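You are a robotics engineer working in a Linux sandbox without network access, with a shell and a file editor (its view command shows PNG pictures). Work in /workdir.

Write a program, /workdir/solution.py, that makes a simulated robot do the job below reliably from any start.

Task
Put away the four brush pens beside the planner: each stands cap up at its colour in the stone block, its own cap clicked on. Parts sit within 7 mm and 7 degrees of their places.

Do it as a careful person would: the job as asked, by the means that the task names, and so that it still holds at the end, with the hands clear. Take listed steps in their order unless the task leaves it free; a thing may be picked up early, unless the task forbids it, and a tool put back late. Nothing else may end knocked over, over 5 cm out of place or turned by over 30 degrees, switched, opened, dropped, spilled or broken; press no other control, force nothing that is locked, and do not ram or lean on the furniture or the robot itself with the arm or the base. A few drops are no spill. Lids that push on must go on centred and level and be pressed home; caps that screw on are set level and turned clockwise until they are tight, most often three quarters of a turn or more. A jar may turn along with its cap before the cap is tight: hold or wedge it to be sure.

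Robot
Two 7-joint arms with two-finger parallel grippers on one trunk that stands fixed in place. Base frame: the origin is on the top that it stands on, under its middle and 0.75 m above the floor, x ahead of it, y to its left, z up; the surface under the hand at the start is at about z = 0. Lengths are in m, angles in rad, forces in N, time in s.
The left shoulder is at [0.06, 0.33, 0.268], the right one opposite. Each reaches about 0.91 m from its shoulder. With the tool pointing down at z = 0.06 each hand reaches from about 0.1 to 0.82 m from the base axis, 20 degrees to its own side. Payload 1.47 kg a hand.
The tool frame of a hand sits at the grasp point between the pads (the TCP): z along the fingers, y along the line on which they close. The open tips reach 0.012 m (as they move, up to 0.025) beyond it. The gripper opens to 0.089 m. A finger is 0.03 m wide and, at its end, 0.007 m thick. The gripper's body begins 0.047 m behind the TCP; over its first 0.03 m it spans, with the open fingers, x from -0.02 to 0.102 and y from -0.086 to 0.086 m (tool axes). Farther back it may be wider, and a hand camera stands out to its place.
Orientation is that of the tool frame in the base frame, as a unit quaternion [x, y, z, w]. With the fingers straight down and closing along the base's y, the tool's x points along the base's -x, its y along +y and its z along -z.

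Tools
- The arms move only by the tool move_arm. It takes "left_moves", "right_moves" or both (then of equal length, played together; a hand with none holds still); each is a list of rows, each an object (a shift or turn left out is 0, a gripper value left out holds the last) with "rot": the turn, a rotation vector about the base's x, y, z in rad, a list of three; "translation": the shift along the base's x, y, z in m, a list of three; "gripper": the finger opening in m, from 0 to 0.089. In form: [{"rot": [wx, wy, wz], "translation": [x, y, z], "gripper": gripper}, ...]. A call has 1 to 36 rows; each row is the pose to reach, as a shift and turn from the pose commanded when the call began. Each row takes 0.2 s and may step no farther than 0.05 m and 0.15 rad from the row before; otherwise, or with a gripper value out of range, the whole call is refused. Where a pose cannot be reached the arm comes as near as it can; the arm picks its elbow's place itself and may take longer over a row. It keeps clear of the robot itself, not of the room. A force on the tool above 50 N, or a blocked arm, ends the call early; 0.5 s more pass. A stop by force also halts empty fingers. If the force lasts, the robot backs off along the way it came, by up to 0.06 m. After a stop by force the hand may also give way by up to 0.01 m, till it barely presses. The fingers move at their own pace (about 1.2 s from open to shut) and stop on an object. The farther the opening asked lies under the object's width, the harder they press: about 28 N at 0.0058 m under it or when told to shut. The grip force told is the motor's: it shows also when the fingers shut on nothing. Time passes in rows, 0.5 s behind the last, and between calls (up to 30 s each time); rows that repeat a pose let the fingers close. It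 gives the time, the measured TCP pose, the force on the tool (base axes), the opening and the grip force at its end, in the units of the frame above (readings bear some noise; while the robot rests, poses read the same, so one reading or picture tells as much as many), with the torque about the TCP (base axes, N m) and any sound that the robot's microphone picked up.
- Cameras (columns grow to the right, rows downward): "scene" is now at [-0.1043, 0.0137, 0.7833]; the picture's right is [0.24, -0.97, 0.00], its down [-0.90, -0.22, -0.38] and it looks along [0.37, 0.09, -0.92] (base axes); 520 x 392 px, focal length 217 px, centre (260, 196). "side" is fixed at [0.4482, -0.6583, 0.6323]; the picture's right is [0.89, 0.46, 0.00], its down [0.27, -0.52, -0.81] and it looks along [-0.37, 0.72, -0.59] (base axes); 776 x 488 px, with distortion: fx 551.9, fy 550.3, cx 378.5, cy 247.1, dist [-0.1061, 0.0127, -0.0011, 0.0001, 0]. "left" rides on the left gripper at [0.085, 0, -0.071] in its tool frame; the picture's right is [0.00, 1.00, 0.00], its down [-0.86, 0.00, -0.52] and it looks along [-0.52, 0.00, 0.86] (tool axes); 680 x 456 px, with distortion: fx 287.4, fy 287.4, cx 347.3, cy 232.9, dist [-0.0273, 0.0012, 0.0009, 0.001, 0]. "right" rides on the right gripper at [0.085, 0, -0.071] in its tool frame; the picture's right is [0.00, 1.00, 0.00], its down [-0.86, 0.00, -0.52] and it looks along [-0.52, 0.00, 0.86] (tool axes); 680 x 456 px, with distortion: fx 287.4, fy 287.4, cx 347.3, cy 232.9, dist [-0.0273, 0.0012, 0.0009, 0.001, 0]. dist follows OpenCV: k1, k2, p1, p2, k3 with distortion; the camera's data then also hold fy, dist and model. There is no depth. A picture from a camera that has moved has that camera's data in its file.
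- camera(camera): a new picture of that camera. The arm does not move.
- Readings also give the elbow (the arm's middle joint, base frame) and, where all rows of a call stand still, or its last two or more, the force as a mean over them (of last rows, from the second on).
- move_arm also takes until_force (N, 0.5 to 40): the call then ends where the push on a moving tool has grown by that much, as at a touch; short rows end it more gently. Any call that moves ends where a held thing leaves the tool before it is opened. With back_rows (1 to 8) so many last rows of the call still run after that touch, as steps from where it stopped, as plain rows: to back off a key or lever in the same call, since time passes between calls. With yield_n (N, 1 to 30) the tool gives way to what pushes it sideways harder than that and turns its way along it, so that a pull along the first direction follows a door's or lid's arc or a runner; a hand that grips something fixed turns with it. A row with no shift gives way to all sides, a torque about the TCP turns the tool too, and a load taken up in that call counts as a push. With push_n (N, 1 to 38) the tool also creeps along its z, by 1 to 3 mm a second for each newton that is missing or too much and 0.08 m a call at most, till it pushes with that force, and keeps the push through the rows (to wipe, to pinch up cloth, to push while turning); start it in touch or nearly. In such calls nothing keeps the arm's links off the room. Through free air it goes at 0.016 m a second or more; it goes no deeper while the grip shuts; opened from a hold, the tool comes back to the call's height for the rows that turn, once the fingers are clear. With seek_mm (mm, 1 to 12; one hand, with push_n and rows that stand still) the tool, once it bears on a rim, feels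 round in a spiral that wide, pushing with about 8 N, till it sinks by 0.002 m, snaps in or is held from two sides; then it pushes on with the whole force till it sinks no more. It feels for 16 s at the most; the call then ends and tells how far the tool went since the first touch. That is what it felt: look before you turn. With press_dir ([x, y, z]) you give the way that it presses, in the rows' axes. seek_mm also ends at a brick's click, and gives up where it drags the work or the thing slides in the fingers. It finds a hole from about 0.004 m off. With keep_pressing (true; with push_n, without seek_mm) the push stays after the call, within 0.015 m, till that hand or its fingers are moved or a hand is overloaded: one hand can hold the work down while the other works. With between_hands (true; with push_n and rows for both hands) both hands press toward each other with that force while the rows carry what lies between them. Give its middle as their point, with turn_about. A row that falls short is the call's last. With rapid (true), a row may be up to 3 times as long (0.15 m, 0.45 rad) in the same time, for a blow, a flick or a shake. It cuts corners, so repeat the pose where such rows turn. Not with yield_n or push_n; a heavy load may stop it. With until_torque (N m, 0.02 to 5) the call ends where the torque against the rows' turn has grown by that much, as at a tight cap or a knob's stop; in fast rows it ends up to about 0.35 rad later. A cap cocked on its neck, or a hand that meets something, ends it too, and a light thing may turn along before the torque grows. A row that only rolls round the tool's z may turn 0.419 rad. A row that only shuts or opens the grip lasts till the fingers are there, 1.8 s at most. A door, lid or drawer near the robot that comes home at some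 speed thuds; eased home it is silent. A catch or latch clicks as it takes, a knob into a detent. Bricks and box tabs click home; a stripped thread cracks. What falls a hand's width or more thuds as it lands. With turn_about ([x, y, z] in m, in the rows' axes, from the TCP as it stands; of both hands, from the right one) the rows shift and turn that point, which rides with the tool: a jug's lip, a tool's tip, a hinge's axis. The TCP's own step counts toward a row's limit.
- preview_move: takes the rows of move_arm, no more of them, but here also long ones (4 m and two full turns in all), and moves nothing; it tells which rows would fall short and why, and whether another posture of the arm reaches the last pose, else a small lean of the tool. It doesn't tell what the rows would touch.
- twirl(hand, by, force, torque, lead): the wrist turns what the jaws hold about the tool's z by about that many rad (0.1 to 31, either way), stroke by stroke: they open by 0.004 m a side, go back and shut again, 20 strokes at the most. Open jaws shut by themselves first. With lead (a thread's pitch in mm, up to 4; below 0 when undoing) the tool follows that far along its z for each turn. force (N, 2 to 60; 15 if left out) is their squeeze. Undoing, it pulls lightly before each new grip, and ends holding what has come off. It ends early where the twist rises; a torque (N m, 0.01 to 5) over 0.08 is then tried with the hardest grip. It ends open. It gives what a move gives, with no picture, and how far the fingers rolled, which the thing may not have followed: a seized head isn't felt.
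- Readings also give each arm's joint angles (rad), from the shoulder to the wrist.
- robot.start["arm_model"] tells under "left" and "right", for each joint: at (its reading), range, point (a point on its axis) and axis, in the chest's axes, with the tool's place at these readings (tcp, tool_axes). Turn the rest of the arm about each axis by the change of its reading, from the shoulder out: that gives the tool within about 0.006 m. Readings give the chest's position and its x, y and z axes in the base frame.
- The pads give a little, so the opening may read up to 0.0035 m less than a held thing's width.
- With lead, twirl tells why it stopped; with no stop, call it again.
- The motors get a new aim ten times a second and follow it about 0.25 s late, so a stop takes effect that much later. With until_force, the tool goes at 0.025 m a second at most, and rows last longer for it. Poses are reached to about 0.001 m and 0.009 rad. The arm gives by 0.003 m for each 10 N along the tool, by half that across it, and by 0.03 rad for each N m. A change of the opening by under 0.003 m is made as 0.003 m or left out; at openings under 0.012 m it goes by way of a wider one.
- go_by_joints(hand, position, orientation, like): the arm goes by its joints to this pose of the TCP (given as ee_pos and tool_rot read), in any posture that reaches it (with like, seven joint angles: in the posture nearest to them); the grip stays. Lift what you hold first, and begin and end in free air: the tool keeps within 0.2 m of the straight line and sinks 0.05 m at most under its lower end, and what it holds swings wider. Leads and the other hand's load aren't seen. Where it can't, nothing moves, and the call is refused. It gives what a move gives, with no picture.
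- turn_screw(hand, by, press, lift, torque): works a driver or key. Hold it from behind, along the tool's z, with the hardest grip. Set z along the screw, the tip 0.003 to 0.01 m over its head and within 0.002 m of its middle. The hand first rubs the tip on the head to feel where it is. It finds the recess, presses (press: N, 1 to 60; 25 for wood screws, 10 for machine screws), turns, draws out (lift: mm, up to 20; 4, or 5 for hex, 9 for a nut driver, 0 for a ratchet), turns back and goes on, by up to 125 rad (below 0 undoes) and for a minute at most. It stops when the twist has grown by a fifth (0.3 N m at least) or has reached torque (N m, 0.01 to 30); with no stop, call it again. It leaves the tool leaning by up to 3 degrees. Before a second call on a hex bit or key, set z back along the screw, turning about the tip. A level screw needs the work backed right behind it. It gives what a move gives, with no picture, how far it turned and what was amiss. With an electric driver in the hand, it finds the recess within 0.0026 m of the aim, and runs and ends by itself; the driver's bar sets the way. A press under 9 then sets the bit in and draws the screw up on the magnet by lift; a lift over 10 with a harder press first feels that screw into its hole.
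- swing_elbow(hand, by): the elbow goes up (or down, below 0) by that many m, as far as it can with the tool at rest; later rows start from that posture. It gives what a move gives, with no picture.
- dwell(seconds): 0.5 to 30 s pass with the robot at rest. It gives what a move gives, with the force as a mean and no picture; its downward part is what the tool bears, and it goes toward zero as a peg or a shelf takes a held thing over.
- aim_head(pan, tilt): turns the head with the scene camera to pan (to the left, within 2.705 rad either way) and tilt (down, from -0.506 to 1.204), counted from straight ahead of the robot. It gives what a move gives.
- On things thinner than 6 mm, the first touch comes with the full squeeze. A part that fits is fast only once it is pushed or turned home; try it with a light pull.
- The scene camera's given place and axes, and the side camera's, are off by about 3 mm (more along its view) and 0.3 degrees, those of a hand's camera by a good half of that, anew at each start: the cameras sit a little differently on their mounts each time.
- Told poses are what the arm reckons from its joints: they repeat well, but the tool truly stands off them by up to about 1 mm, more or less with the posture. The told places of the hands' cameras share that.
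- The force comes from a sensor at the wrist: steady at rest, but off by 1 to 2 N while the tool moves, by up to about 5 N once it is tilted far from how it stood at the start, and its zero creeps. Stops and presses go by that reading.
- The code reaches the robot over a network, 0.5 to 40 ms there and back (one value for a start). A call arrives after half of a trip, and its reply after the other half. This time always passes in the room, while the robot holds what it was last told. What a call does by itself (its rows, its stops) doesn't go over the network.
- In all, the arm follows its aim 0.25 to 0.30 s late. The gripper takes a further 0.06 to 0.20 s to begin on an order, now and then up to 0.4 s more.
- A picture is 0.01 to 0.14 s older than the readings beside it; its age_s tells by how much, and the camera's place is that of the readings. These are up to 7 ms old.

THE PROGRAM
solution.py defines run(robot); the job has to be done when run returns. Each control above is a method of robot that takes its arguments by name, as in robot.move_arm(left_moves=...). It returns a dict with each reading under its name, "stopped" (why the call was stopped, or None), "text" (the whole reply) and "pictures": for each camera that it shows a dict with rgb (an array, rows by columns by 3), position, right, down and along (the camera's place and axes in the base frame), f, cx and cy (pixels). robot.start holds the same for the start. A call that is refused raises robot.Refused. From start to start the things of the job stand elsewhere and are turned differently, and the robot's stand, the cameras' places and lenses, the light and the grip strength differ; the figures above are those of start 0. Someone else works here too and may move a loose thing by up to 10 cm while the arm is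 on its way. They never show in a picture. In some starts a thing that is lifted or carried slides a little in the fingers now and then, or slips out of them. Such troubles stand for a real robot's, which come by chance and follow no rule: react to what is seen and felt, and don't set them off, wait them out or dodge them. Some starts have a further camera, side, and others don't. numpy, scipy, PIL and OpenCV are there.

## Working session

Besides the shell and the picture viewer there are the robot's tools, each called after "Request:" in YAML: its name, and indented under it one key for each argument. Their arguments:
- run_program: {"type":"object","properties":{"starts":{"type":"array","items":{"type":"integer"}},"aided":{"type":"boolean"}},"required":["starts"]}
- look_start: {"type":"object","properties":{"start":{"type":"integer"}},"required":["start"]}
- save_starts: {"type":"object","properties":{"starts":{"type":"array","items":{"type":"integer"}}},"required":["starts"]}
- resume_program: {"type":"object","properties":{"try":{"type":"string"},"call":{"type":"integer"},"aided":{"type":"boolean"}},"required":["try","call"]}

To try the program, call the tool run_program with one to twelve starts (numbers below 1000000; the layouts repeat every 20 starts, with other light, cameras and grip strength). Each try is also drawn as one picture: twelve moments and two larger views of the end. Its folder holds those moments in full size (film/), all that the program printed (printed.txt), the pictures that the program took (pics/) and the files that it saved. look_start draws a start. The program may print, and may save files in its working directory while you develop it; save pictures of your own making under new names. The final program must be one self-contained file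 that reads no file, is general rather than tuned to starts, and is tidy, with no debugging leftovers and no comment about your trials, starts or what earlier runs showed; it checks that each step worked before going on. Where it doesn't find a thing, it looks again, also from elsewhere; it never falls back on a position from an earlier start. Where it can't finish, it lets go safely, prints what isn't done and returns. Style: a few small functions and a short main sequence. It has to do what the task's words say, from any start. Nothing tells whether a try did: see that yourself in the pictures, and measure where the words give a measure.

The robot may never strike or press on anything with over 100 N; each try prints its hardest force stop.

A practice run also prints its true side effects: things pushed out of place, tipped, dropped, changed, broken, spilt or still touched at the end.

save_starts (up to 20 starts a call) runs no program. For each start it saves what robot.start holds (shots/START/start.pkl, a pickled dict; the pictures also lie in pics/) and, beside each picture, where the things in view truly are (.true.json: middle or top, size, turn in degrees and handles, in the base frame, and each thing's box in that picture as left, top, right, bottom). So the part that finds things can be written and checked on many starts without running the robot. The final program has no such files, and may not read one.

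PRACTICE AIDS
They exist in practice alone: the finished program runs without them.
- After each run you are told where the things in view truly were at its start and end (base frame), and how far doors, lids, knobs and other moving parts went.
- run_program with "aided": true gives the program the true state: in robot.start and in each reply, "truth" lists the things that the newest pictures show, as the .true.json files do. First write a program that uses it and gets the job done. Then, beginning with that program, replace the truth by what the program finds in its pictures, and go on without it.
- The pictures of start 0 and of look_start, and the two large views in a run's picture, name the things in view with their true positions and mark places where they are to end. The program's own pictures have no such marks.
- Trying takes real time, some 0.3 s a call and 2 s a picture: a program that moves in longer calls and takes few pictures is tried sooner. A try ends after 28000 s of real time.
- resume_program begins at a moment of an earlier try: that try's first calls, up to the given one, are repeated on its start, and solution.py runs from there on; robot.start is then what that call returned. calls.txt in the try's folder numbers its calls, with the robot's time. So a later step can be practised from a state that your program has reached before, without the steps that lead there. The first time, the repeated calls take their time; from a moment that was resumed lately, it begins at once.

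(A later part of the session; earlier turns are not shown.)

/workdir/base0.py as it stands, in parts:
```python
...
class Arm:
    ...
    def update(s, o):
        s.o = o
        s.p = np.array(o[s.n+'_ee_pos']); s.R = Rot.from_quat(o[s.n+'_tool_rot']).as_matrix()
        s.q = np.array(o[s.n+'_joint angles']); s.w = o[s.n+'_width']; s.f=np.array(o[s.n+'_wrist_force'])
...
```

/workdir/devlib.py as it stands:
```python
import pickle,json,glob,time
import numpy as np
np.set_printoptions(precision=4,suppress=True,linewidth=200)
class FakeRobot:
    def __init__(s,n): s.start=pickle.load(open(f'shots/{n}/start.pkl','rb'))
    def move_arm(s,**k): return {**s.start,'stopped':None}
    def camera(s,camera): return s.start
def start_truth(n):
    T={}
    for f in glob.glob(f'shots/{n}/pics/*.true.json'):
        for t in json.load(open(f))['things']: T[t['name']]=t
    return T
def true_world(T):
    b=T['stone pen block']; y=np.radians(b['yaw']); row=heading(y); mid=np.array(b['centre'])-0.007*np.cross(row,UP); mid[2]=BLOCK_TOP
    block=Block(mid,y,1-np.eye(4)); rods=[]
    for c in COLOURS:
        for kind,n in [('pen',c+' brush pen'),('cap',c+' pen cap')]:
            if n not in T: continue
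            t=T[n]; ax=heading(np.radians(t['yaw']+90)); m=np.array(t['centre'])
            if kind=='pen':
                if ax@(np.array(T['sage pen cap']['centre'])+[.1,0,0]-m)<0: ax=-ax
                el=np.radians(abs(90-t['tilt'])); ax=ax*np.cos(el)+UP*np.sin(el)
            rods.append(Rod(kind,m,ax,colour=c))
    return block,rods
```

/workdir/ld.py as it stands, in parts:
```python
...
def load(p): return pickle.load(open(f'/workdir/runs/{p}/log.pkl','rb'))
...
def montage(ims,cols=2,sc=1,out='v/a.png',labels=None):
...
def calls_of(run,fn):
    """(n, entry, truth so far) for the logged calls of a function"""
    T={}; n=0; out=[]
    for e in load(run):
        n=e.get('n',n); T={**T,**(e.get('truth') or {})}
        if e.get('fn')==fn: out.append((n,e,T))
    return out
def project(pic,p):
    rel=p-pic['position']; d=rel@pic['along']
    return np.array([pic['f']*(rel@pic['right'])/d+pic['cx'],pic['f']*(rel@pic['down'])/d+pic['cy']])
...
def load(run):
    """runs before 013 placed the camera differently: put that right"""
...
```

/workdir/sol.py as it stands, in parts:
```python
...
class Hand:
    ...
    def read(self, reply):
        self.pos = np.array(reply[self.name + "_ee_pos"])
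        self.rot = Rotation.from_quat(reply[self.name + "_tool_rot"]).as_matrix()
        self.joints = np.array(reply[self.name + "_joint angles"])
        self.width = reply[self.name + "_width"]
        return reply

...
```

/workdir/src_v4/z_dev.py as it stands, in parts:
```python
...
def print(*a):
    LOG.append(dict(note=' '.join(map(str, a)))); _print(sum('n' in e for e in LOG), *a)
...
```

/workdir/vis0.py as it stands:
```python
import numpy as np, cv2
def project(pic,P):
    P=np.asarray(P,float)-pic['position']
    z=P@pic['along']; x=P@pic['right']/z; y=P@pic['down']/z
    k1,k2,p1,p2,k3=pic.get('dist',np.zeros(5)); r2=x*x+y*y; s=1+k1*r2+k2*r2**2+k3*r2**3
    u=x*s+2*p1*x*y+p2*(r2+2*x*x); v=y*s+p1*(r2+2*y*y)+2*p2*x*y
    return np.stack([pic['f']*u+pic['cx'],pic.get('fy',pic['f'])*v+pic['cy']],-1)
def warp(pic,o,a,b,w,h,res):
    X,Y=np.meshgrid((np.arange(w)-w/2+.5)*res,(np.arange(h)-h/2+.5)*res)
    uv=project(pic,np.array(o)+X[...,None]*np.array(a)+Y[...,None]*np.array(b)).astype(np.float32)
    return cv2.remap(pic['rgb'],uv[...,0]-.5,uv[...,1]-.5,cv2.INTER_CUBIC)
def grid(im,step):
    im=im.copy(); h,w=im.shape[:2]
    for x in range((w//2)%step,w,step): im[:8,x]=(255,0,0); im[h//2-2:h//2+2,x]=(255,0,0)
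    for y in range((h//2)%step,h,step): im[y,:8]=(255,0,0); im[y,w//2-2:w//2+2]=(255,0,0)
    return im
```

Request:
run_program:
  starts: [82,83,84,85,86,87,88,89]
  aided: true

```text
start 82: the program ran to its end; ended at 533 s after 327 calls; force stops 0; side effects: none; picture: runs/022_start82/film.png
truly, at the start (base frame, m): stone pen block middle [0.184, -0.097, 0.028], turned 109.0 degrees; ochre brush pen middle [0.292, 0.277, 0.005], turned -90.0 degrees; sand brush pen middle [0.324, 0.31, 0.005], turned -114.0 degrees; sage brush pen middle [0.461, -0.072, 0.017], turned 19.0 degrees; rose brush pen middle [0.367, -0.167, 0.005], turned 154.0 degrees; ochre pen cap middle [0.219, 0.143, 0.006], turned -86.0 degrees; sand pen cap middle [0.251, -0.285, 0.006], turned -90.0 degrees; sage pen cap middle [0.348, 0.071, 0.017], turned 156.0 degrees; rose pen cap middle [0.206, 0.22, 0.006], turned -90.0 degrees; left calendar page middle [0.398, 0.143, 0.012], its own corners [[0.278, 0.162, 0.014], [0.335, 0.036, 0.009], [0.521, 0.123, 0.009], [0.461, 0.247, 0.014]], 100% lying open; binder clip lever middle [0.366, 0.205, 0.015], turned to 32.8 degrees (shut 0.0, open 67.0); planner cover middle [0.397, 0.145, 0.007], turned to 177.9 degrees (shut 0.0, open 180.0); wire binder clip middle [0.362, 0.216, 0.002], turned 113.0 degrees; right calendar page middle [0.457, 0.016, 0.013], its own corners [[0.335, 0.036, 0.009], [0.395, -0.088, 0.014], [0.578, -0.002, 0.014], [0.521, 0.123, 0.009]], 100% lying open; bookmark ribbon middle [0.302, 0.028, 0.002], its own corners [[0.334, 0.037, 0.006], [0.33, 0.045, 0.006], [0.269, 0.02, 0.0], [0.273, 0.012, 0.0]], 100% lying open; planner middle [0.461, 0.013, 0.007], turned -65.0 degrees
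truly, at the end (base frame, m): stone pen block middle [0.184, -0.097, 0.028], turned 109.0 degrees; ochre brush pen middle [0.199, -0.165, 0.102], turned 34.0 degrees; sand brush pen middle [0.184, -0.121, 0.102], turned 109.0 degrees; sage brush pen middle [0.169, -0.078, 0.102], turned 140.0 degrees; rose brush pen middle [0.154, -0.035, 0.102], turned -80.0 degrees; ochre pen cap middle [0.199, -0.165, 0.177], turned -149.0 degrees; sand pen cap middle [0.184, -0.121, 0.177], turned -70.0 degrees; sage pen cap middle [0.169, -0.078, 0.177], turned -68.0 degrees; rose pen cap middle [0.154, -0.035, 0.177], turned -70.0 degrees; shopping card middle [0.34, 0.78, 0.0], its own corners [[0.308, 0.835, 0.0], [0.299, 0.731, 0.0], [0.372, 0.724, 0.0], [0.382, 0.829, 0.0]], 100% lying open; print key middle [0.316, -0.582, 0.039], slid to -0.0 (shut 0.0, open 0.002); swatch card middle [0.26, 0.6, 0.0], its own corners [[0.216, 0.647, 0.0], [0.231, 0.543, 0.0], [0.304, 0.553, 0.0], [0.289, 0.657, 0.0]], 100% lying open; label printer's power key middle [0.316, -0.534, 0.039], slid to -0.0 (shut 0.0, open 0.002); label printer middle [0.36, -0.56, 0.018], turned -90.0 degrees; ink pad lid middle [0.399, 0.6, 0.014], turned to -0.0 degrees (shut 0.0, open 175.0); cassette flap middle [0.39, -0.56, 0.035], turned to -0.0 degrees (shut 0.0, open 110.0)
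truly, parts that move: binder clip lever turns from 0 (shut) to 67 (open) degrees: 32.8 at the start, 32.4 to 32.8 on the way, 32.5 at the end; planner cover turns from 0 (shut) to 180 (open) degrees: 177.9 at the start, 177.9 to 177.9 on the way, 177.9 at the end; cassette flap turns from 0 (shut) to 110 (open) degrees: -0 at the start, -0 to -0 on the way, -0 at the end; label printer's power key slides from 0 (shut) to 2 (open) mm: -0 at the start, -0 to -0 on the way, -0 at the end; print key slides from 0 (shut) to 2 (open) mm: -0 at the start, -0 to -0 on the way, -0 at the end; binder clip lever turns from 0 (shut) to 68 (open) degrees: 31.4 at the start, 31.4 to 31.4 on the way, 31.4 at the end; binder clip lever turns from 0 (shut) to 67 (open) degrees: 32.8 at the start, 32.4 to 32.8 on the way, 32.4 at the end; binder clip lever turns from 0 (shut) to 68 (open) degrees: 31.4 at the start, 31.4 to 31.4 on the way, 31.4 at the end
230 Trying again: TEST DROP ('cap', 'ochre') at [0.26 0.01 0.3 ].

start 83: the program ran to its end; ended at 987 s after 536 calls; force stops 0; side effects: none; picture: runs/022_start83/film.png
truly, at the start (base frame, m): stone pen block middle [0.195, -0.137, 0.028], turned 116.0 degrees; ochre brush pen middle [0.287, 0.224, 0.005], turned -93.0 degrees; sand brush pen middle [0.266, 0.301, 0.005], turned -108.0 degrees; sage brush pen middle [0.448, -0.121, 0.017], turned 9.0 degrees; rose brush pen middle [0.349, -0.228, 0.005], turned 149.0 degrees; ochre pen cap middle [0.206, 0.095, 0.006], turned -90.0 degrees; sand pen cap middle [0.257, -0.299, 0.006], turned -84.0 degrees; sage pen cap middle [0.362, 0.039, 0.017], turned 146.0 degrees; rose pen cap middle [0.222, 0.171, 0.006], turned -95.0 degrees; blush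 highlighter cap middle [0.669, -0.263, 0.122], turned 0.0 degrees; sepia fineliner cap middle [0.669, -0.237, 0.122], turned 0.0 degrees; black fineliner cap middle [0.669, -0.211, 0.122], turned 0.0 degrees; left calendar page middle [0.424, 0.101, 0.012], its own corners [[0.309, 0.141, 0.014], [0.343, 0.007, 0.009], [0.542, 0.061, 0.009], [0.504, 0.193, 0.014]], 100% lying open; planner cover middle [0.424, 0.104, 0.007], turned to 177.9 degrees (shut 0.0, open 180.0); right calendar page middle [0.46, -0.034, 0.013], its own corners [[0.343, 0.007, 0.009], [0.381, -0.125, 0.014], [0.575, -0.073, 0.014], [0.542, 0.06, 0.009]], 100% lying open; review page middle [0.46, -0.034, 0.012], its own corners [[0.343, 0.007, 0.009], [0.381, -0.125, 0.014], [0.575, -0.073, 0.014], [0.542, 0.06, 0.009]], 100% lying open
truly, at the end (base frame, m): stone pen block middle [0.195, -0.137, 0.028], turned 116.0 degrees; ochre brush pen middle [0.219, -0.202, 0.102], turned 23.0 degrees; sand brush pen middle [0.198, -0.161, 0.102], turned 111.0 degrees; sage brush pen middle [0.178, -0.12, 0.102], turned 150.0 degrees; rose brush pen middle [0.159, -0.078, 0.102], turned -69.0 degrees; ochre pen cap middle [0.219, -0.202, 0.177], turned -110.0 degrees; sand pen cap middle [0.198, -0.161, 0.177], turned -60.0 degrees; sage pen cap middle [0.178, -0.12, 0.177], turned -55.0 degrees; rose pen cap middle [0.159, -0.078, 0.177], turned 31.0 degrees; print key middle [0.316, -0.632, 0.039], slid to -0.0 (shut 0.0, open 0.002); shopping card middle [0.34, 0.73, 0.0], its own corners [[0.308, 0.785, 0.0], [0.299, 0.681, 0.0], [0.372, 0.674, 0.0], [0.382, 0.779, 0.0]], 100% lying open; label printer's power key middle [0.316, -0.584, 0.039], slid to -0.0 (shut 0.0, open 0.002); label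 printer middle [0.36, -0.61, 0.018], turned -90.0 degrees; cassette flap middle [0.39, -0.61, 0.035], turned to -0.0 degrees (shut 0.0, open 110.0); misspelt label middle [0.245, -0.59, 0.0], turned -66.0 degrees; punch plunger middle [0.492, 0.75, 0.043], slid to -0.0 (shut 0.0, open 0.007)
truly, parts that move: planner cover turns from 0 (shut) to 180 (open) degrees: 177.9 at the start, 177.9 to 177.9 on the way, 177.9 at the end; cassette flap turns from 0 (shut) to 110 (open) degrees: -0 at the start, -0 to -0 on the way, -0 at the end; label printer's power key slides from 0 (shut) to 2 (open) mm: -0 at the start, -0 to -0 on the way, -0 at the end; print key slides from 0 (shut) to 2 (open) mm: -0 at the start, -0 to -0 on the way, -0 at the end; binder clip lever turns from 0 (shut) to 68 (open) degrees: 31.4 at the start, 31.4 to 31.4 on the way, 31.4 at the end; binder clip lever turns from 0 (shut) to 67 (open) degrees: 32.5 at the start, 32.1 to 34.3 on the way, 32.1 at the end; punch plunger slides from 0 (shut) to 7 (open) mm: -0 at the start, -0 to -0 on the way, -0 at the end; ink pad lid turns from 0 (shut) to 175 (open) degrees: -0 at the start, -0 to -0 on the way, -0 at the end
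178 Trying again: TEST DROP ('cap', 'rose') at [0.28 0.06 0.29].
311 Trying again: the cap is not where it was.
366 Trying again: the cap is not where it was.
404 Trying again: the cap is not where it was.
460 Trying again: TEST DROP ('cap', 'sage') at [ 0.3  -0.07  0.28].

start 84: the program ran to its end; ended at 840 s after 482 calls; force stops 0; side effects: none; picture: runs/022_start84/film.png
truly, at the start (base frame, m): stone pen block middle [0.196, -0.228, 0.028], turned -76.0 degrees; ochre brush pen middle [0.287, 0.174, 0.005], turned -93.0 degrees; sand brush pen middle [0.324, 0.21, 0.005], turned -114.0 degrees; sage brush pen middle [0.432, -0.184, 0.017], turned 7.0 degrees; rose brush pen middle [0.367, -0.267, 0.005], turned 154.0 degrees; ochre pen cap middle [0.206, 0.045, 0.006], turned -90.0 degrees; sand pen cap middle [0.251, -0.385, 0.006], turned -90.0 degrees; sage pen cap middle [0.352, -0.021, 0.017], turned 144.0 degrees; rose pen cap middle [0.206, 0.12, 0.006], turned -90.0 degrees; label printer's power key middle [0.316, -0.634, 0.039], slid to -0.0 (shut 0.0, open 0.002); cassette flap middle [0.39, -0.66, 0.035], turned to -0.0 degrees (shut 0.0, open 110.0); print key middle [0.316, -0.682, 0.039], slid to -0.0 (shut 0.0, open 0.002); label printer middle [0.36, -0.66, 0.018], turned -90.0 degrees; eraser middle [0.23, -0.47, 0.006], turned -70.0 degrees; 2B pencil middle [0.516, -0.518, 0.004], turned -92.0 degrees; HB pencil middle [0.516, -0.485, 0.004], turned -90.0 degrees
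truly, at the end (base frame, m): stone pen block middle [0.196, -0.228, 0.028], turned -76.0 degrees; ochre brush pen middle [0.186, -0.159, 0.102], turned 130.0 degrees; sand brush pen middle [0.197, -0.204, 0.102], turned 99.0 degrees; sage brush pen middle [0.208, -0.249, 0.102], turned 129.0 degrees; rose brush pen middle [0.219, -0.293, 0.102], turned -162.0 degrees; ochre pen cap middle [0.186, -0.159, 0.177], turned -31.0 degrees; sand pen cap middle [0.197, -0.204, 0.177], turned -80.0 degrees; sage pen cap middle [0.208, -0.249, 0.177], turned -69.0 degrees; rose pen cap middle [0.219, -0.294, 0.177], turned -70.0 degrees; print key middle [0.316, -0.682, 0.039], slid to -0.0 (shut 0.0, open 0.002); label printer's power key middle [0.316, -0.634, 0.039], slid to -0.0 (shut 0.0, open 0.002); label printer middle [0.36, -0.66, 0.018], turned -90.0 degrees; cassette flap middle [0.39, -0.66, 0.035], turned to -0.0 degrees (shut 0.0, open 110.0); shopping card middle [0.34, 0.68, 0.0], its own corners [[0.308, 0.735, 0.0], [0.299, 0.631, 0.0], [0.372, 0.624, 0.0], [0.382, 0.729, 0.0]], 100% lying open; misspelt label middle [0.245, -0.64, 0.0], turned -66.0 degrees; punch plunger middle [0.492, 0.7, 0.043], slid to -0.0 (shut 0.0, open 0.007)
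truly, parts that move: label printer's power key slides from 0 (shut) to 2 (open) mm: -0 at the start, -0 to -0 on the way, -0 at the end; cassette flap turns from 0 (shut) to 110 (open) degrees: -0 at the start, -0 to -0 on the way, -0 at the end; print key slides from 0 (shut) to 2 (open) mm: -0 at the start, -0 to -0 on the way, -0 at the end; binder clip lever turns from 0 (shut) to 67 (open) degrees: 32.4 at the start, 32.2 to 33.8 on the way, 32.5 at the end; punch plunger slides from 0 (shut) to 7 (open) mm: -0 at the start, -0 to -0 on the way, -0 at the end; binder clip lever turns from 0 (shut) to 68 (open) degrees: 31.4 at the start, 31.4 to 31.4 on the way, 31.4 at the end; planner cover turns from 0 (shut) to 180 (open) degrees: 177.9 at the start, 177.9 to 177.9 on the way, 177.9 at the end; ink pad lid turns from 0 (shut) to 175 (open) degrees: -0 at the start, -0 to -0 on the way, -0 at the end
127 Trying again: TEST DROP ('pen', 'rose') at [ 0.34 -0.15  0.24].
155 Trying again: the pen is not to be seen in the fingers.
196 Trying again: the pen is not to be seen in the fingers.
330 Trying again: TEST DROP ('cap', 'ochre') at [ 0.23 -0.07  0.29].
414 Trying again: TEST DROP ('cap', 'rose') at [ 0.23 -0.29  0.3 ].

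start 85: the program ran to its end; ended at 1452 s after 620 calls; force stops 0; side effects: none; picture: runs/022_start85/film.png
truly, at the start (base frame, m): stone pen block middle [0.206, -0.094, 0.028], turned -80.0 degrees; ochre brush pen middle [0.287, 0.274, 0.005], turned -93.0 degrees; sand brush pen middle [0.324, 0.31, 0.005], turned -114.0 degrees; sage brush pen middle [0.424, -0.068, 0.017], turned 14.0 degrees; rose brush pen middle [0.357, -0.177, 0.005], turned 151.0 degrees; ochre pen cap middle [0.206, 0.145, 0.006], turned -90.0 degrees; sand pen cap middle [0.251, -0.285, 0.006], turned -90.0 degrees; sage pen cap middle [0.324, 0.083, 0.017], turned 152.0 degrees; rose pen cap middle [0.216, 0.218, 0.006], turned -93.0 degrees; left calendar page middle [0.38, 0.151, 0.012], its own corners [[0.261, 0.18, 0.014], [0.307, 0.05, 0.009], [0.5, 0.122, 0.009], [0.45, 0.25, 0.014]], 100% lying open; right calendar page middle [0.428, 0.02, 0.013], its own corners [[0.307, 0.05, 0.009], [0.357, -0.079, 0.014], [0.546, -0.008, 0.014], [0.5, 0.121, 0.009]], 100% lying open; planner cover middle [0.379, 0.153, 0.007], turned to 177.9 degrees (shut 0.0, open 180.0); planner middle [0.431, 0.017, 0.007], turned -70.0 degrees; binder clip lever middle [0.353, 0.216, 0.015], turned to 32.3 degrees (shut 0.0, open 67.0); blush highlighter cap middle [0.669, -0.213, 0.122], turned 0.0 degrees; binder clip lever middle [0.471, -0.042, 0.015], turned to 31.4 degrees (shut 0.0, open 68.0)
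truly, at the end (base frame, m): stone pen block middle [0.206, -0.094, 0.028], turned -80.0 degrees; ochre brush pen middle [0.201, -0.025, 0.102], turned -120.0 degrees; sand brush pen middle [0.209, -0.07, 0.102], turned 121.0 degrees; sage brush pen middle [0.217, -0.116, 0.102], turned 130.0 degrees; rose brush pen middle [0.225, -0.161, 0.102], turned -59.0 degrees; ochre pen cap middle [0.201, -0.025, 0.177], turned -40.0 degrees; sand pen cap middle [0.209, -0.07, 0.177], turned -111.0 degrees; sage pen cap middle [0.266, -0.085, 0.006], turned -42.0 degrees; rose pen cap middle [0.225, -0.161, 0.177], turned -70.0 degrees; shopping card middle [0.34, 0.78, 0.0], its own corners [[0.308, 0.835, 0.0], [0.299, 0.731, 0.0], [0.372, 0.724, 0.0], [0.382, 0.829, 0.0]], 100% lying open; print key middle [0.316, -0.582, 0.039], slid to -0.0 (shut 0.0, open 0.002); swatch card middle [0.26, 0.6, 0.0], its own corners [[0.216, 0.647, 0.0], [0.231, 0.543, 0.0], [0.304, 0.553, 0.0], [0.289, 0.657, 0.0]], 100% lying open; label printer's power key middle [0.316, -0.534, 0.039], slid to -0.0 (shut 0.0, open 0.002); ink pad lid middle [0.399, 0.6, 0.014], turned to -0.0 degrees (shut 0.0, open 175.0); label printer middle [0.36, -0.56, 0.018], turned -90.0 degrees; cassette flap middle [0.39, -0.56, 0.035], turned to -0.0 degrees (shut 0.0, open 110.0)
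truly, parts that move: planner cover turns from 0 (shut) to 180 (open) degrees: 177.9 at the start, 177.9 to 177.9 on the way, 177.9 at the end; binder clip lever turns from 0 (shut) to 67 (open) degrees: 32.3 at the start, 32.3 to 32.3 on the way, 32.3 at the end; binder clip lever turns from 0 (shut) to 68 (open) degrees: 31.4 at the start, 31.4 to 31.4 on the way, 31.4 at the end; binder clip lever turns from 0 (shut) to 67 (open) degrees: 32.3 at the start, 31.9 to 34 on the way, 32.8 at the end; cassette flap turns from 0 (shut) to 110 (open) degrees: -0 at the start, -0 to -0 on the way, -0 at the end; label printer's power key slides from 0 (shut) to 2 (open) mm: -0 at the start, -0 to -0 on the way, -0 at the end; print key slides from 0 (shut) to 2 (open) mm: -0 at the start, -0 to -0 on the way, -0 at the end; binder clip lever turns from 0 (shut) to 68 (open) degrees: 31.4 at the start, 31.4 to 32.4 on the way, 31.4 at the end
97 Trying again: TEST DROP ('cap', 'sand') at [ 0.28 -0.12  0.29].
186 Trying again: the fingers get no hold.
216 Trying again: the fingers get no hold.
242 Trying again: TEST DROP ('pen', 'sage') at [ 0.4  -0.03  0.28].
302 Trying again: TEST DROP ('cap', 'sage') at [ 0.26 -0.08  0.29].
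341 Trying again: TEST DROP ('pen', 'ochre') at [0.3  0.11 0.25].
389 Trying again: the pen is not where it was.
490 Trying again: the sage cap is not to be seen.
547 Trying again: the sage cap is not to be seen.
571 Trying again: the sage cap is not to be seen.
595 Trying again: the sage cap is not to be seen.
619 Trying again: the sage cap is not to be seen.
620 Not done: cap of sage.

start 86: the program ran to its end; ended at 1223 s after 517 calls; force stops 0; side effects: none; picture: runs/022_start86/film.png
truly, at the start (base frame, m): stone pen block middle [0.226, -0.133, 0.028], turned -97.0 degrees; ochre brush pen middle [0.287, 0.274, 0.005], turned -93.0 degrees; sand brush pen middle [0.324, 0.31, 0.005], turned -114.0 degrees; sage brush pen middle [0.436, -0.061, 0.017], turned 11.0 degrees; rose brush pen middle [0.339, -0.193, 0.005], turned 150.0 degrees; ochre pen cap middle [0.206, 0.145, 0.006], turned -90.0 degrees; sand pen cap middle [0.251, -0.285, 0.006], turned -90.0 degrees; sage pen cap middle [0.345, 0.095, 0.017], turned 148.0 degrees; rose pen cap middle [0.202, 0.204, 0.006], turned -94.0 degrees; blush highlighter cap middle [0.669, -0.213, 0.122], turned 0.0 degrees; sepia fineliner cap middle [0.669, -0.187, 0.122], turned 0.0 degrees; black fineliner cap middle [0.669, -0.161, 0.122], turned 0.0 degrees; left calendar page middle [0.404, 0.16, 0.012], its own corners [[0.288, 0.195, 0.014], [0.327, 0.063, 0.009], [0.523, 0.123, 0.009], [0.481, 0.255, 0.014]], 100% lying open; planner cover middle [0.404, 0.162, 0.007], turned to 177.9 degrees (shut 0.0, open 180.0); right calendar page middle [0.445, 0.026, 0.013], its own corners [[0.327, 0.063, 0.009], [0.369, -0.068, 0.014], [0.562, -0.009, 0.014], [0.523, 0.123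, 0.009]], 100% lying open; binder clip lever middle [0.382, 0.226, 0.015], turned to 32.4 degrees (shut 0.0, open 67.0)
truly, at the end (base frame, m): stone pen block middle [0.226, -0.133, 0.028], turned -97.0 degrees; ochre brush pen middle [0.242, -0.065, 0.102], turned 140.0 degrees; sand brush pen middle [0.236, -0.11, 0.102], turned 60.0 degrees; sage brush pen middle [0.23, -0.157, 0.102], turned 110.0 degrees; rose brush pen middle [0.225, -0.201, 0.102], turned 68.0 degrees; ochre pen cap middle [0.242, -0.065, 0.177], turned -51.0 degrees; sand pen cap middle [0.236, -0.11, 0.177], turned -70.0 degrees; sage pen cap middle [0.635, -0.215, 0.006], turned -2.0 degrees; rose pen cap middle [0.225, -0.201, 0.177], turned -90.0 degrees; shopping card middle [0.34, 0.78, 0.0], its own corners [[0.308, 0.835, 0.0], [0.299, 0.731, 0.0], [0.372, 0.724, 0.0], [0.382, 0.829, 0.0]], 100% lying open; print key middle [0.316, -0.582, 0.039], slid to -0.0 (shut 0.0, open 0.002); swatch card middle [0.26, 0.6, 0.0], its own corners [[0.216, 0.647, 0.0], [0.231, 0.543, 0.0], [0.304, 0.553, 0.0], [0.289, 0.657, 0.0]], 100% lying open; label printer's power key middle [0.316, -0.534, 0.039], slid to -0.0 (shut 0.0, open 0.002); ink pad lid middle [0.399, 0.6, 0.014], turned to -0.0 degrees (shut 0.0, open 175.0); label printer middle [0.36, -0.56, 0.018], turned -90.0 degrees; cassette flap middle [0.39, -0.56, 0.035], turned to -0.0 degrees (shut 0.0, open 110.0)
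truly, parts that move: planner cover turns from 0 (shut) to 180 (open) degrees: 177.9 at the start, 177.8 to 178 on the way, 177.8 at the end; binder clip lever turns from 0 (shut) to 67 (open) degrees: 32.4 at the start, 32.4 to 33.6 on the way, 33.3 at the end; cassette flap turns from 0 (shut) to 110 (open) degrees: -0 at the start, -0 to -0 on the way, -0 at the end; label printer's power key slides from 0 (shut) to 2 (open) mm: -0 at the start, -0 to -0 on the way, -0 at the end; print key slides from 0 (shut) to 2 (open) mm: -0 at the start, -0 to -0 on the way, -0 at the end; binder clip lever turns from 0 (shut) to 68 (open) degrees: 31.4 at the start, 31.4 to 32.1 on the way, 32 at the end; binder clip lever turns from 0 (shut) to 68 (open) degrees: 31.4 at the start, 31.4 to 31.4 on the way, 31.4 at the end; binder clip lever turns from 0 (shut) to 67 (open) degrees: 32.4 at the start, 32.4 to 32.4 on the way, 32.4 at the end
126 Trying again: TEST DROP ('pen', 'rose') at [ 0.33 -0.22  0.25].
222 Trying again: the cap is not where it was.
248 Trying again: TEST DROP ('cap', 'sage') at [ 0.32 -0.06  0.29].
325 Trying again: the sage cap is not to be seen.
351 Trying again: the sage cap is not to be seen.
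375 Trying again: the sage cap is not to be seen.
399 Trying again: the sage cap is not to be seen.
423 Trying again: the sage cap is not to be seen.
443 Trying again: the sage cap is not to be seen.
467 Trying again: the sage cap is not to be seen.
491 Trying again: the sage cap is not to be seen.
516 Trying again: the sage cap is not to be seen.
517 Not done: cap of sage.

start 87: the program ran to its end; ended at 1059 s after 579 calls; force stops 0; side effects: none; picture: runs/022_start87/film.png
truly, at the start (base frame, m): stone pen block middle [0.188, -0.151, 0.028], turned -106.0 degrees; ochre brush pen middle [0.287, 0.224, 0.005], turned -93.0 degrees; sand brush pen middle [0.305, 0.265, 0.005], turned -111.0 degrees; sage brush pen middle [0.446, -0.119, 0.017], turned 5.0 degrees; rose brush pen middle [0.348, -0.229, 0.005], turned 153.0 degrees; ochre pen cap middle [0.206, 0.095, 0.006], turned -90.0 degrees; sand pen cap middle [0.26, -0.333, 0.006], turned -87.0 degrees; sage pen cap middle [0.372, 0.046, 0.017], turned 142.0 degrees; rose pen cap middle [0.192, 0.16, 0.006], turned -91.0 degrees; blush highlighter cap middle [0.669, -0.263, 0.122], turned 0.0 degrees; sepia fineliner cap middle [0.669, -0.237, 0.122], turned 0.0 degrees; left calendar page middle [0.438, 0.104, 0.012], its own corners [[0.326, 0.152, 0.014], [0.351, 0.016, 0.009], [0.552, 0.055, 0.009], [0.524, 0.19, 0.014]], 100% lying open; black fineliner cap middle [0.669, -0.211, 0.122], turned 0.0 degrees; planner cover middle [0.438, 0.106, 0.007], turned to 177.9 degrees (shut 0.0, open 180.0); bookmark ribbon middle [0.317, 0.016, 0.002], its own corners [[0.349, 0.017, 0.006], [0.348, 0.025, 0.006], [0.283, 0.016, 0.0], [0.284, 0.008, 0.0]], 100% lying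 open; binder clip lever middle [0.423, 0.172, 0.015], turned to 32.4 degrees (shut 0.0, open 67.0)
truly, at the end (base frame, m): stone pen block middle [0.188, -0.151, 0.028], turned -106.0 degrees; ochre brush pen middle [0.213, -0.087, 0.102], turned 131.0 degrees; sand brush pen middle [0.201, -0.131, 0.102], turned 80.0 degrees; sage brush pen middle [0.188, -0.176, 0.102], turned -158.0 degrees; rose brush pen middle [0.175, -0.22, 0.102], turned -91.0 degrees; ochre pen cap middle [0.213, -0.087, 0.177], turned -120.0 degrees; sand pen cap middle [0.201, -0.13, 0.177], turned 11.0 degrees; sage pen cap middle [0.188, -0.175, 0.177], turned 128.0 degrees; rose pen cap middle [0.175, -0.22, 0.177], turned -81.0 degrees; print key middle [0.316, -0.632, 0.039], slid to -0.0 (shut 0.0, open 0.002); shopping card middle [0.34, 0.73, 0.0], its own corners [[0.308, 0.785, 0.0], [0.299, 0.681, 0.0], [0.372, 0.674, 0.0], [0.382, 0.779, 0.0]], 100% lying open; label printer's power key middle [0.316, -0.584, 0.039], slid to -0.0 (shut 0.0, open 0.002); label printer middle [0.36, -0.61, 0.018], turned -90.0 degrees; cassette flap middle [0.39, -0.61, 0.035], turned to -0.0 degrees (shut 0.0, open 110.0); misspelt label middle [0.245, -0.59, 0.0], turned -66.0 degrees; punch plunger middle [0.492, 0.75, 0.043], slid to -0.0 (shut 0.0, open 0.007)
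truly, parts that move: planner cover turns from 0 (shut) to 180 (open) degrees: 177.9 at the start, 177.9 to 177.9 on the way, 177.9 at the end; binder clip lever turns from 0 (shut) to 67 (open) degrees: 32.4 at the start, 32.3 to 33.7 on the way, 32.8 at the end; cassette flap turns from 0 (shut) to 110 (open) degrees: -0 at the start, -0 to -0 on the way, -0 at the end; label printer's power key slides from 0 (shut) to 2 (open) mm: -0 at the start, -0 to -0 on the way, -0 at the end; print key slides from 0 (shut) to 2 (open) mm: -0 at the start, -0 to -0 on the way, -0 at the end; binder clip lever turns from 0 (shut) to 68 (open) degrees: 31.4 at the start, 31.4 to 31.4 on the way, 31.4 at the end; punch plunger slides from 0 (shut) to 7 (open) mm: -0 at the start, -0 to -0 on the way, -0 at the end; ink pad lid turns from 0 (shut) to 175 (open) degrees: -0 at the start, -0 to -0 on the way, -0 at the end
97 Trying again: TEST DROP ('cap', 'sand') at [ 0.25 -0.14  0.29].
232 Trying again: TEST DROP ('cap', 'rose') at [ 0.26 -0.08  0.31].
314 Trying again: TEST DROP ('pen', 'sage') at [ 0.43 -0.06  0.28].
415 Trying again: TEST DROP ('cap', 'sage') at [ 0.29 -0.08  0.29].
474 Trying again: TEST DROP ('cap', 'ochre') at [0.27 0.04 0.28].

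start 88: the program ran to its end; ended at 1747 s after 669 calls; force stops 0; side effects: none; picture: runs/022_start88/film.png
truly, at the start (base frame, m): stone pen block middle [0.203, -0.109, 0.028], turned -71.0 degrees; ochre brush pen middle [0.287, 0.274, 0.005], turned -93.0 degrees; sand brush pen middle [0.324, 0.31, 0.005], turned -114.0 degrees; sage brush pen middle [0.473, -0.065, 0.017], turned 21.0 degrees; rose brush pen middle [0.366, -0.187, 0.005], turned 157.0 degrees; ochre pen cap middle [0.206, 0.145, 0.006], turned -90.0 degrees; sand pen cap middle [0.251, -0.285, 0.006], turned -90.0 degrees; sage pen cap middle [0.356, 0.074, 0.017], turned 158.0 degrees; rose pen cap middle [0.186, 0.192, 0.006], turned -87.0 degrees; blush highlighter cap middle [0.669, -0.213, 0.122], turned 0.0 degrees; HB pencil middle [0.516, -0.385, 0.004], turned -90.0 degrees; sepia fineliner cap middle [0.669, -0.187, 0.122], turned 0.0 degrees; 2B pencil middle [0.516, -0.418, 0.004], turned -92.0 degrees; black fineliner cap middle [0.669, -0.161, 0.122], turned 0.0 degrees; blush highlighter middle [0.67, -0.213, 0.066], turned 0.0 degrees; sepia fineliner middle [0.67, -0.187, 0.066], turned 0.0 degrees
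truly, at the end (base frame, m): stone pen block middle [0.203, -0.109, 0.028], turned -71.0 degrees; ochre brush pen middle [0.187, -0.041, 0.102], turned 157.0 degrees; sand brush pen middle [0.202, -0.085, 0.102], turned 120.0 degrees; sage brush pen middle [0.217, -0.128, 0.102], turned 20.0 degrees; rose brush pen middle [0.231, -0.172, 0.102], turned -57.0 degrees; ochre pen cap middle [0.187, -0.042, 0.177], turned -89.0 degrees; sand pen cap middle [0.598, -0.183, 0.006], turned 116.0 degrees; sage pen cap middle [0.217, -0.128, 0.177], turned -172.0 degrees; rose pen cap middle [0.231, -0.172, 0.177], turned -179.0 degrees; print key middle [0.316, -0.582, 0.039], slid to -0.0 (shut 0.0, open 0.002); shopping card middle [0.34, 0.78, 0.0], its own corners [[0.308, 0.835, 0.0], [0.299, 0.731, 0.0], [0.372, 0.724, 0.0], [0.382, 0.829, 0.0]], 100% lying open; swatch card middle [0.26, 0.6, 0.0], its own corners [[0.216, 0.647, 0.0], [0.231, 0.543, 0.0], [0.304, 0.553, 0.0], [0.289, 0.657, 0.0]], 100% lying open; label printer's power key middle [0.316, -0.534, 0.039], slid to -0.0 (shut 0.0, open 0.002); label printer middle [0.36, -0.56, 0.018], turned -90.0 degrees; ink pad lid middle [0.399, 0.6, 0.014], turned to -0.0 degrees (shut 0.0, open 175.0); cassette flap middle [0.39, -0.56, 0.035], turned to -0.0 degrees (shut 0.0, open 110.0)
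truly, parts that move: cassette flap turns from 0 (shut) to 110 (open) degrees: -0 at the start, -0 to -0 on the way, -0 at the end; label printer's power key slides from 0 (shut) to 2 (open) mm: -0 at the start, -0 to -0 on the way, -0 at the end; print key slides from 0 (shut) to 2 (open) mm: -0 at the start, -0 to -0 on the way, -0 at the end; planner cover turns from 0 (shut) to 180 (open) degrees: 177.9 at the start, 177.9 to 177.9 on the way, 177.9 at the end; binder clip lever turns from 0 (shut) to 68 (open) degrees: 31.4 at the start, 31.4 to 31.4 on the way, 31.4 at the end; ink pad lid turns from 0 (shut) to 175 (open) degrees: -0 at the start, -0 to -0 on the way, -0 at the end; binder clip lever turns from 0 (shut) to 67 (open) degrees: 32.3 at the start, 32.1 to 33.8 on the way, 32.4 at the end; planner spine turns from -2 (shut) to 93 (open) degrees: 89 at the start, 89 to 89 on the way, 89 at the end
99 Trying again: TEST DROP ('cap', 'sand') at [ 0.3  -0.17  0.28].
179 Trying again: TEST DROP ('cap', 'rose') at [ 0.24 -0.05  0.29].
268 Trying again: TEST DROP ('pen', 'sage') at [ 0.35 -0.05  0.25].
342 Trying again: TEST DROP ('cap', 'sage') at [ 0.31 -0.03  0.28].
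411 Trying again: TEST DROP ('cap', 'ochre') at [ 0.19 -0.03  0.29].
503 Trying again: the sand cap is not to be seen.
534 Trying again: the sand cap is not to be seen.
558 Trying again: the sand cap is not to be seen.
590 Trying again: the sand cap is not to be seen.
620 Trying again: the sand cap is not to be seen.
644 Trying again: the sand cap is not to be seen.
668 Trying again: the sand cap is not to be seen.
669 Not done: cap of sand.

start 89: the program ran to its end; ended at 1647 s after 588 calls; force stops 0; side effects: none; picture: runs/022_start89/film.png
truly, at the start (base frame, m): stone pen block middle [0.189, -0.027, 0.028], turned -96.0 degrees; ochre brush pen middle [0.284, 0.373, 0.005], turned -94.0 degrees; sand brush pen middle [0.324, 0.41, 0.005], turned -114.0 degrees; sage brush pen middle [0.445, 0.027, 0.017], turned 19.0 degrees; rose brush pen middle [0.35, -0.099, 0.005], turned 152.0 degrees; ochre pen cap middle [0.2, 0.245, 0.006], turned -91.0 degrees; sand pen cap middle [0.251, -0.185, 0.006], turned -90.0 degrees; sage pen cap middle [0.334, 0.17, 0.017], turned 156.0 degrees; rose pen cap middle [0.2, 0.292, 0.006], turned -92.0 degrees; blush highlighter cap middle [0.669, -0.113, 0.122], turned 0.0 degrees; sepia fineliner cap middle [0.669, -0.087, 0.122], turned 0.0 degrees; black fineliner cap middle [0.669, -0.061, 0.122], turned 0.0 degrees; blush highlighter middle [0.67, -0.113, 0.066], turned 0.0 degrees; sepia fineliner middle [0.67, -0.087, 0.066], turned 0.0 degrees; binder clip lever middle [0.49, 0.056, 0.015], turned to 31.4 degrees (shut 0.0, open 68.0); left calendar page middle [0.384, 0.242, 0.012], its own corners [[0.265, 0.261, 0.014], [0.32, 0.135, 0.009], [0.507, 0.221, 0.009], [0.448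, 0.345, 0.014]], 100% lying open
truly, at the end (base frame, m): stone pen block middle [0.189, -0.027, 0.028], turned -96.0 degrees; ochre brush pen middle [0.202, 0.041, 0.102], turned 152.0 degrees; sand brush pen middle [0.197, -0.005, 0.102], turned 70.0 degrees; sage brush pen middle [0.193, -0.051, 0.102], turned 112.0 degrees; rose brush pen middle [0.189, -0.097, 0.102], turned -100.0 degrees; ochre pen cap middle [0.202, 0.041, 0.177], turned 69.0 degrees; sand pen cap middle [0.543, -0.088, 0.006], turned -85.0 degrees; sage pen cap middle [0.193, -0.051, 0.177], turned -72.0 degrees; rose pen cap middle [0.189, -0.097, 0.177], turned -151.0 degrees; swatch card middle [0.26, 0.7, 0.0], its own corners [[0.216, 0.747, 0.0], [0.231, 0.643, 0.0], [0.304, 0.653, 0.0], [0.289, 0.757, 0.0]], 100% lying open; ink pad lid middle [0.399, 0.7, 0.014], turned to -0.0 degrees (shut 0.0, open 175.0); sepia ink pad middle [0.4, 0.7, 0.006], turned -90.0 degrees; shopping card middle [0.34, 0.88, 0.0], its own corners [[0.308, 0.936, 0.0], [0.299, 0.831, 0.0], [0.372, 0.824, 0.0], [0.381, 0.929, 0.0]], 100% lying open; 'to do' stamp middle [0.488, 0.752, 0.017], turned -78.0 degrees; 'done' stamp middle [0.479, 0.642, 0.017], turned -57.0 degrees; print key middle [0.316, -0.482, 0.039], slid to -0.0 (shut 0.0, open 0.002)
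truly, parts that move: binder clip lever turns from 0 (shut) to 68 (open) degrees: 31.4 at the start, 31.4 to 32.4 on the way, 31.4 at the end; print key slides from 0 (shut) to 2 (open) mm: -0 at the start, -0 to -0 on the way, -0 at the end; binder clip lever turns from 0 (shut) to 67 (open) degrees: 32.5 at the start, 32.2 to 33.7 on the way, 32.3 at the end; planner cover turns from 0 (shut) to 180 (open) degrees: 177.9 at the start, 177.9 to 177.9 on the way, 177.9 at the end; cassette flap turns from 0 (shut) to 110 (open) degrees: -0 at the start, -0 to -0 on the way, -0 at the end; label printer's power key slides from 0 (shut) to 2 (open) mm: -0 at the start, -0 to -0 on the way, -0 at the end; ink pad lid turns from 0 (shut) to 175 (open) degrees: -0 at the start, -0 to -0 on the way, -0 at the end; planner spine turns from -2 (shut) to 93 (open) degrees: 89 at the start, 89 to 89 on the way, 89 at the end
96 Trying again: TEST DROP ('cap', 'sand') at [ 0.26 -0.09  0.29].
161 Trying again: TEST DROP ('cap', 'rose') at [0.26 0.08 0.3 ].
334 Trying again: TEST DROP ('cap', 'ochre') at [0.23 0.04 0.29].
395 Trying again: the sand cap is not to be seen.
419 Trying again: the sand cap is not to be seen.
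443 Trying again: the sand cap is not to be seen.
467 Trying again: the sand cap is not to be seen.
491 Trying again: the sand cap is not to be seen.
515 Trying again: the sand cap is not to be seen.
539 Trying again: the sand cap is not to be seen.
563 Trying again: the sand cap is not to be seen.
587 Trying again: the sand cap is not to be seen.
588 Not done: cap of sand.
```

```bash
cd /workdir
cat > t3.py <<'EOF'
exec(open('ld.py').read())
ims=[];lab=[]
for r,name,n0,n1 in (('022_start85','sage pen cap',490,547),('022_start86','sage pen cap',351,375),('022_start88','sand pen cap',534,558),('022_start89','sand pen cap',419,443)):
    L=load(r); T={}
    for e in L: T.update(e.get('truth') or {})
    c=np.array(T[name]['centre']); out=[]; k=0
    for n,e,_ in calls_of(r,'find_rods'):
        if n0<n<=n1:
            pic=e['args'][0]; hit=[x for x in e['result'] if np.linalg.norm(x['middle'][:2]-c[:2])<0.03]
            out.append(f"{n}{'o' if e['args'][2]>0.5 else 'i'}:{len(hit)}/{len(e['result'])}")
            u,v=project(pic,c).astype(int)
            if 30<u<650 and 30<v<426 and k<6:
                ims.append(np.pad(pic['rgb'],((60,60),(60,60),(0,0)))[v:v+120,u:u+120]); lab.append(f'{r[-2:]} {n} {len(hit)}'); k+=1
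    ims+=[np.zeros((120,120,3))]*(6-k); lab+=['']*(6-k)
    print(r,c,out)
montage(ims,cols=6,sc=2,labels=lab)
EOF
python3 t3.py
```

```text
022_start85 [ 0.266 -0.085  0.006] ['495o:1/5', '499o:1/2', '502o:1/2', '505o:1/3', '508o:1/2', '511o:1/2', '514o:0/0', '517o:1/3', '523i:1/2', '523i:1/2']
022_start86 [ 0.635 -0.215  0.006] ['354o:0/1', '357o:0/2', '360o:0/0', '363o:0/1', '366o:0/0', '369o:0/2', '372o:0/0', '375o:0/1']
022_start88 [ 0.598 -0.183  0.006] ['537o:0/3', '540o:1/1', '543o:1/1', '546o:1/3', '549o:1/1', '552o:0/0', '555o:0/0', '558o:0/0']
022_start89 [ 0.543 -0.088  0.006] ['422o:1/5', '425o:1/2', '428o:1/1', '431o:0/1', '434o:1/1', '437o:1/1', '440o:1/1', '443o:1/1']
```

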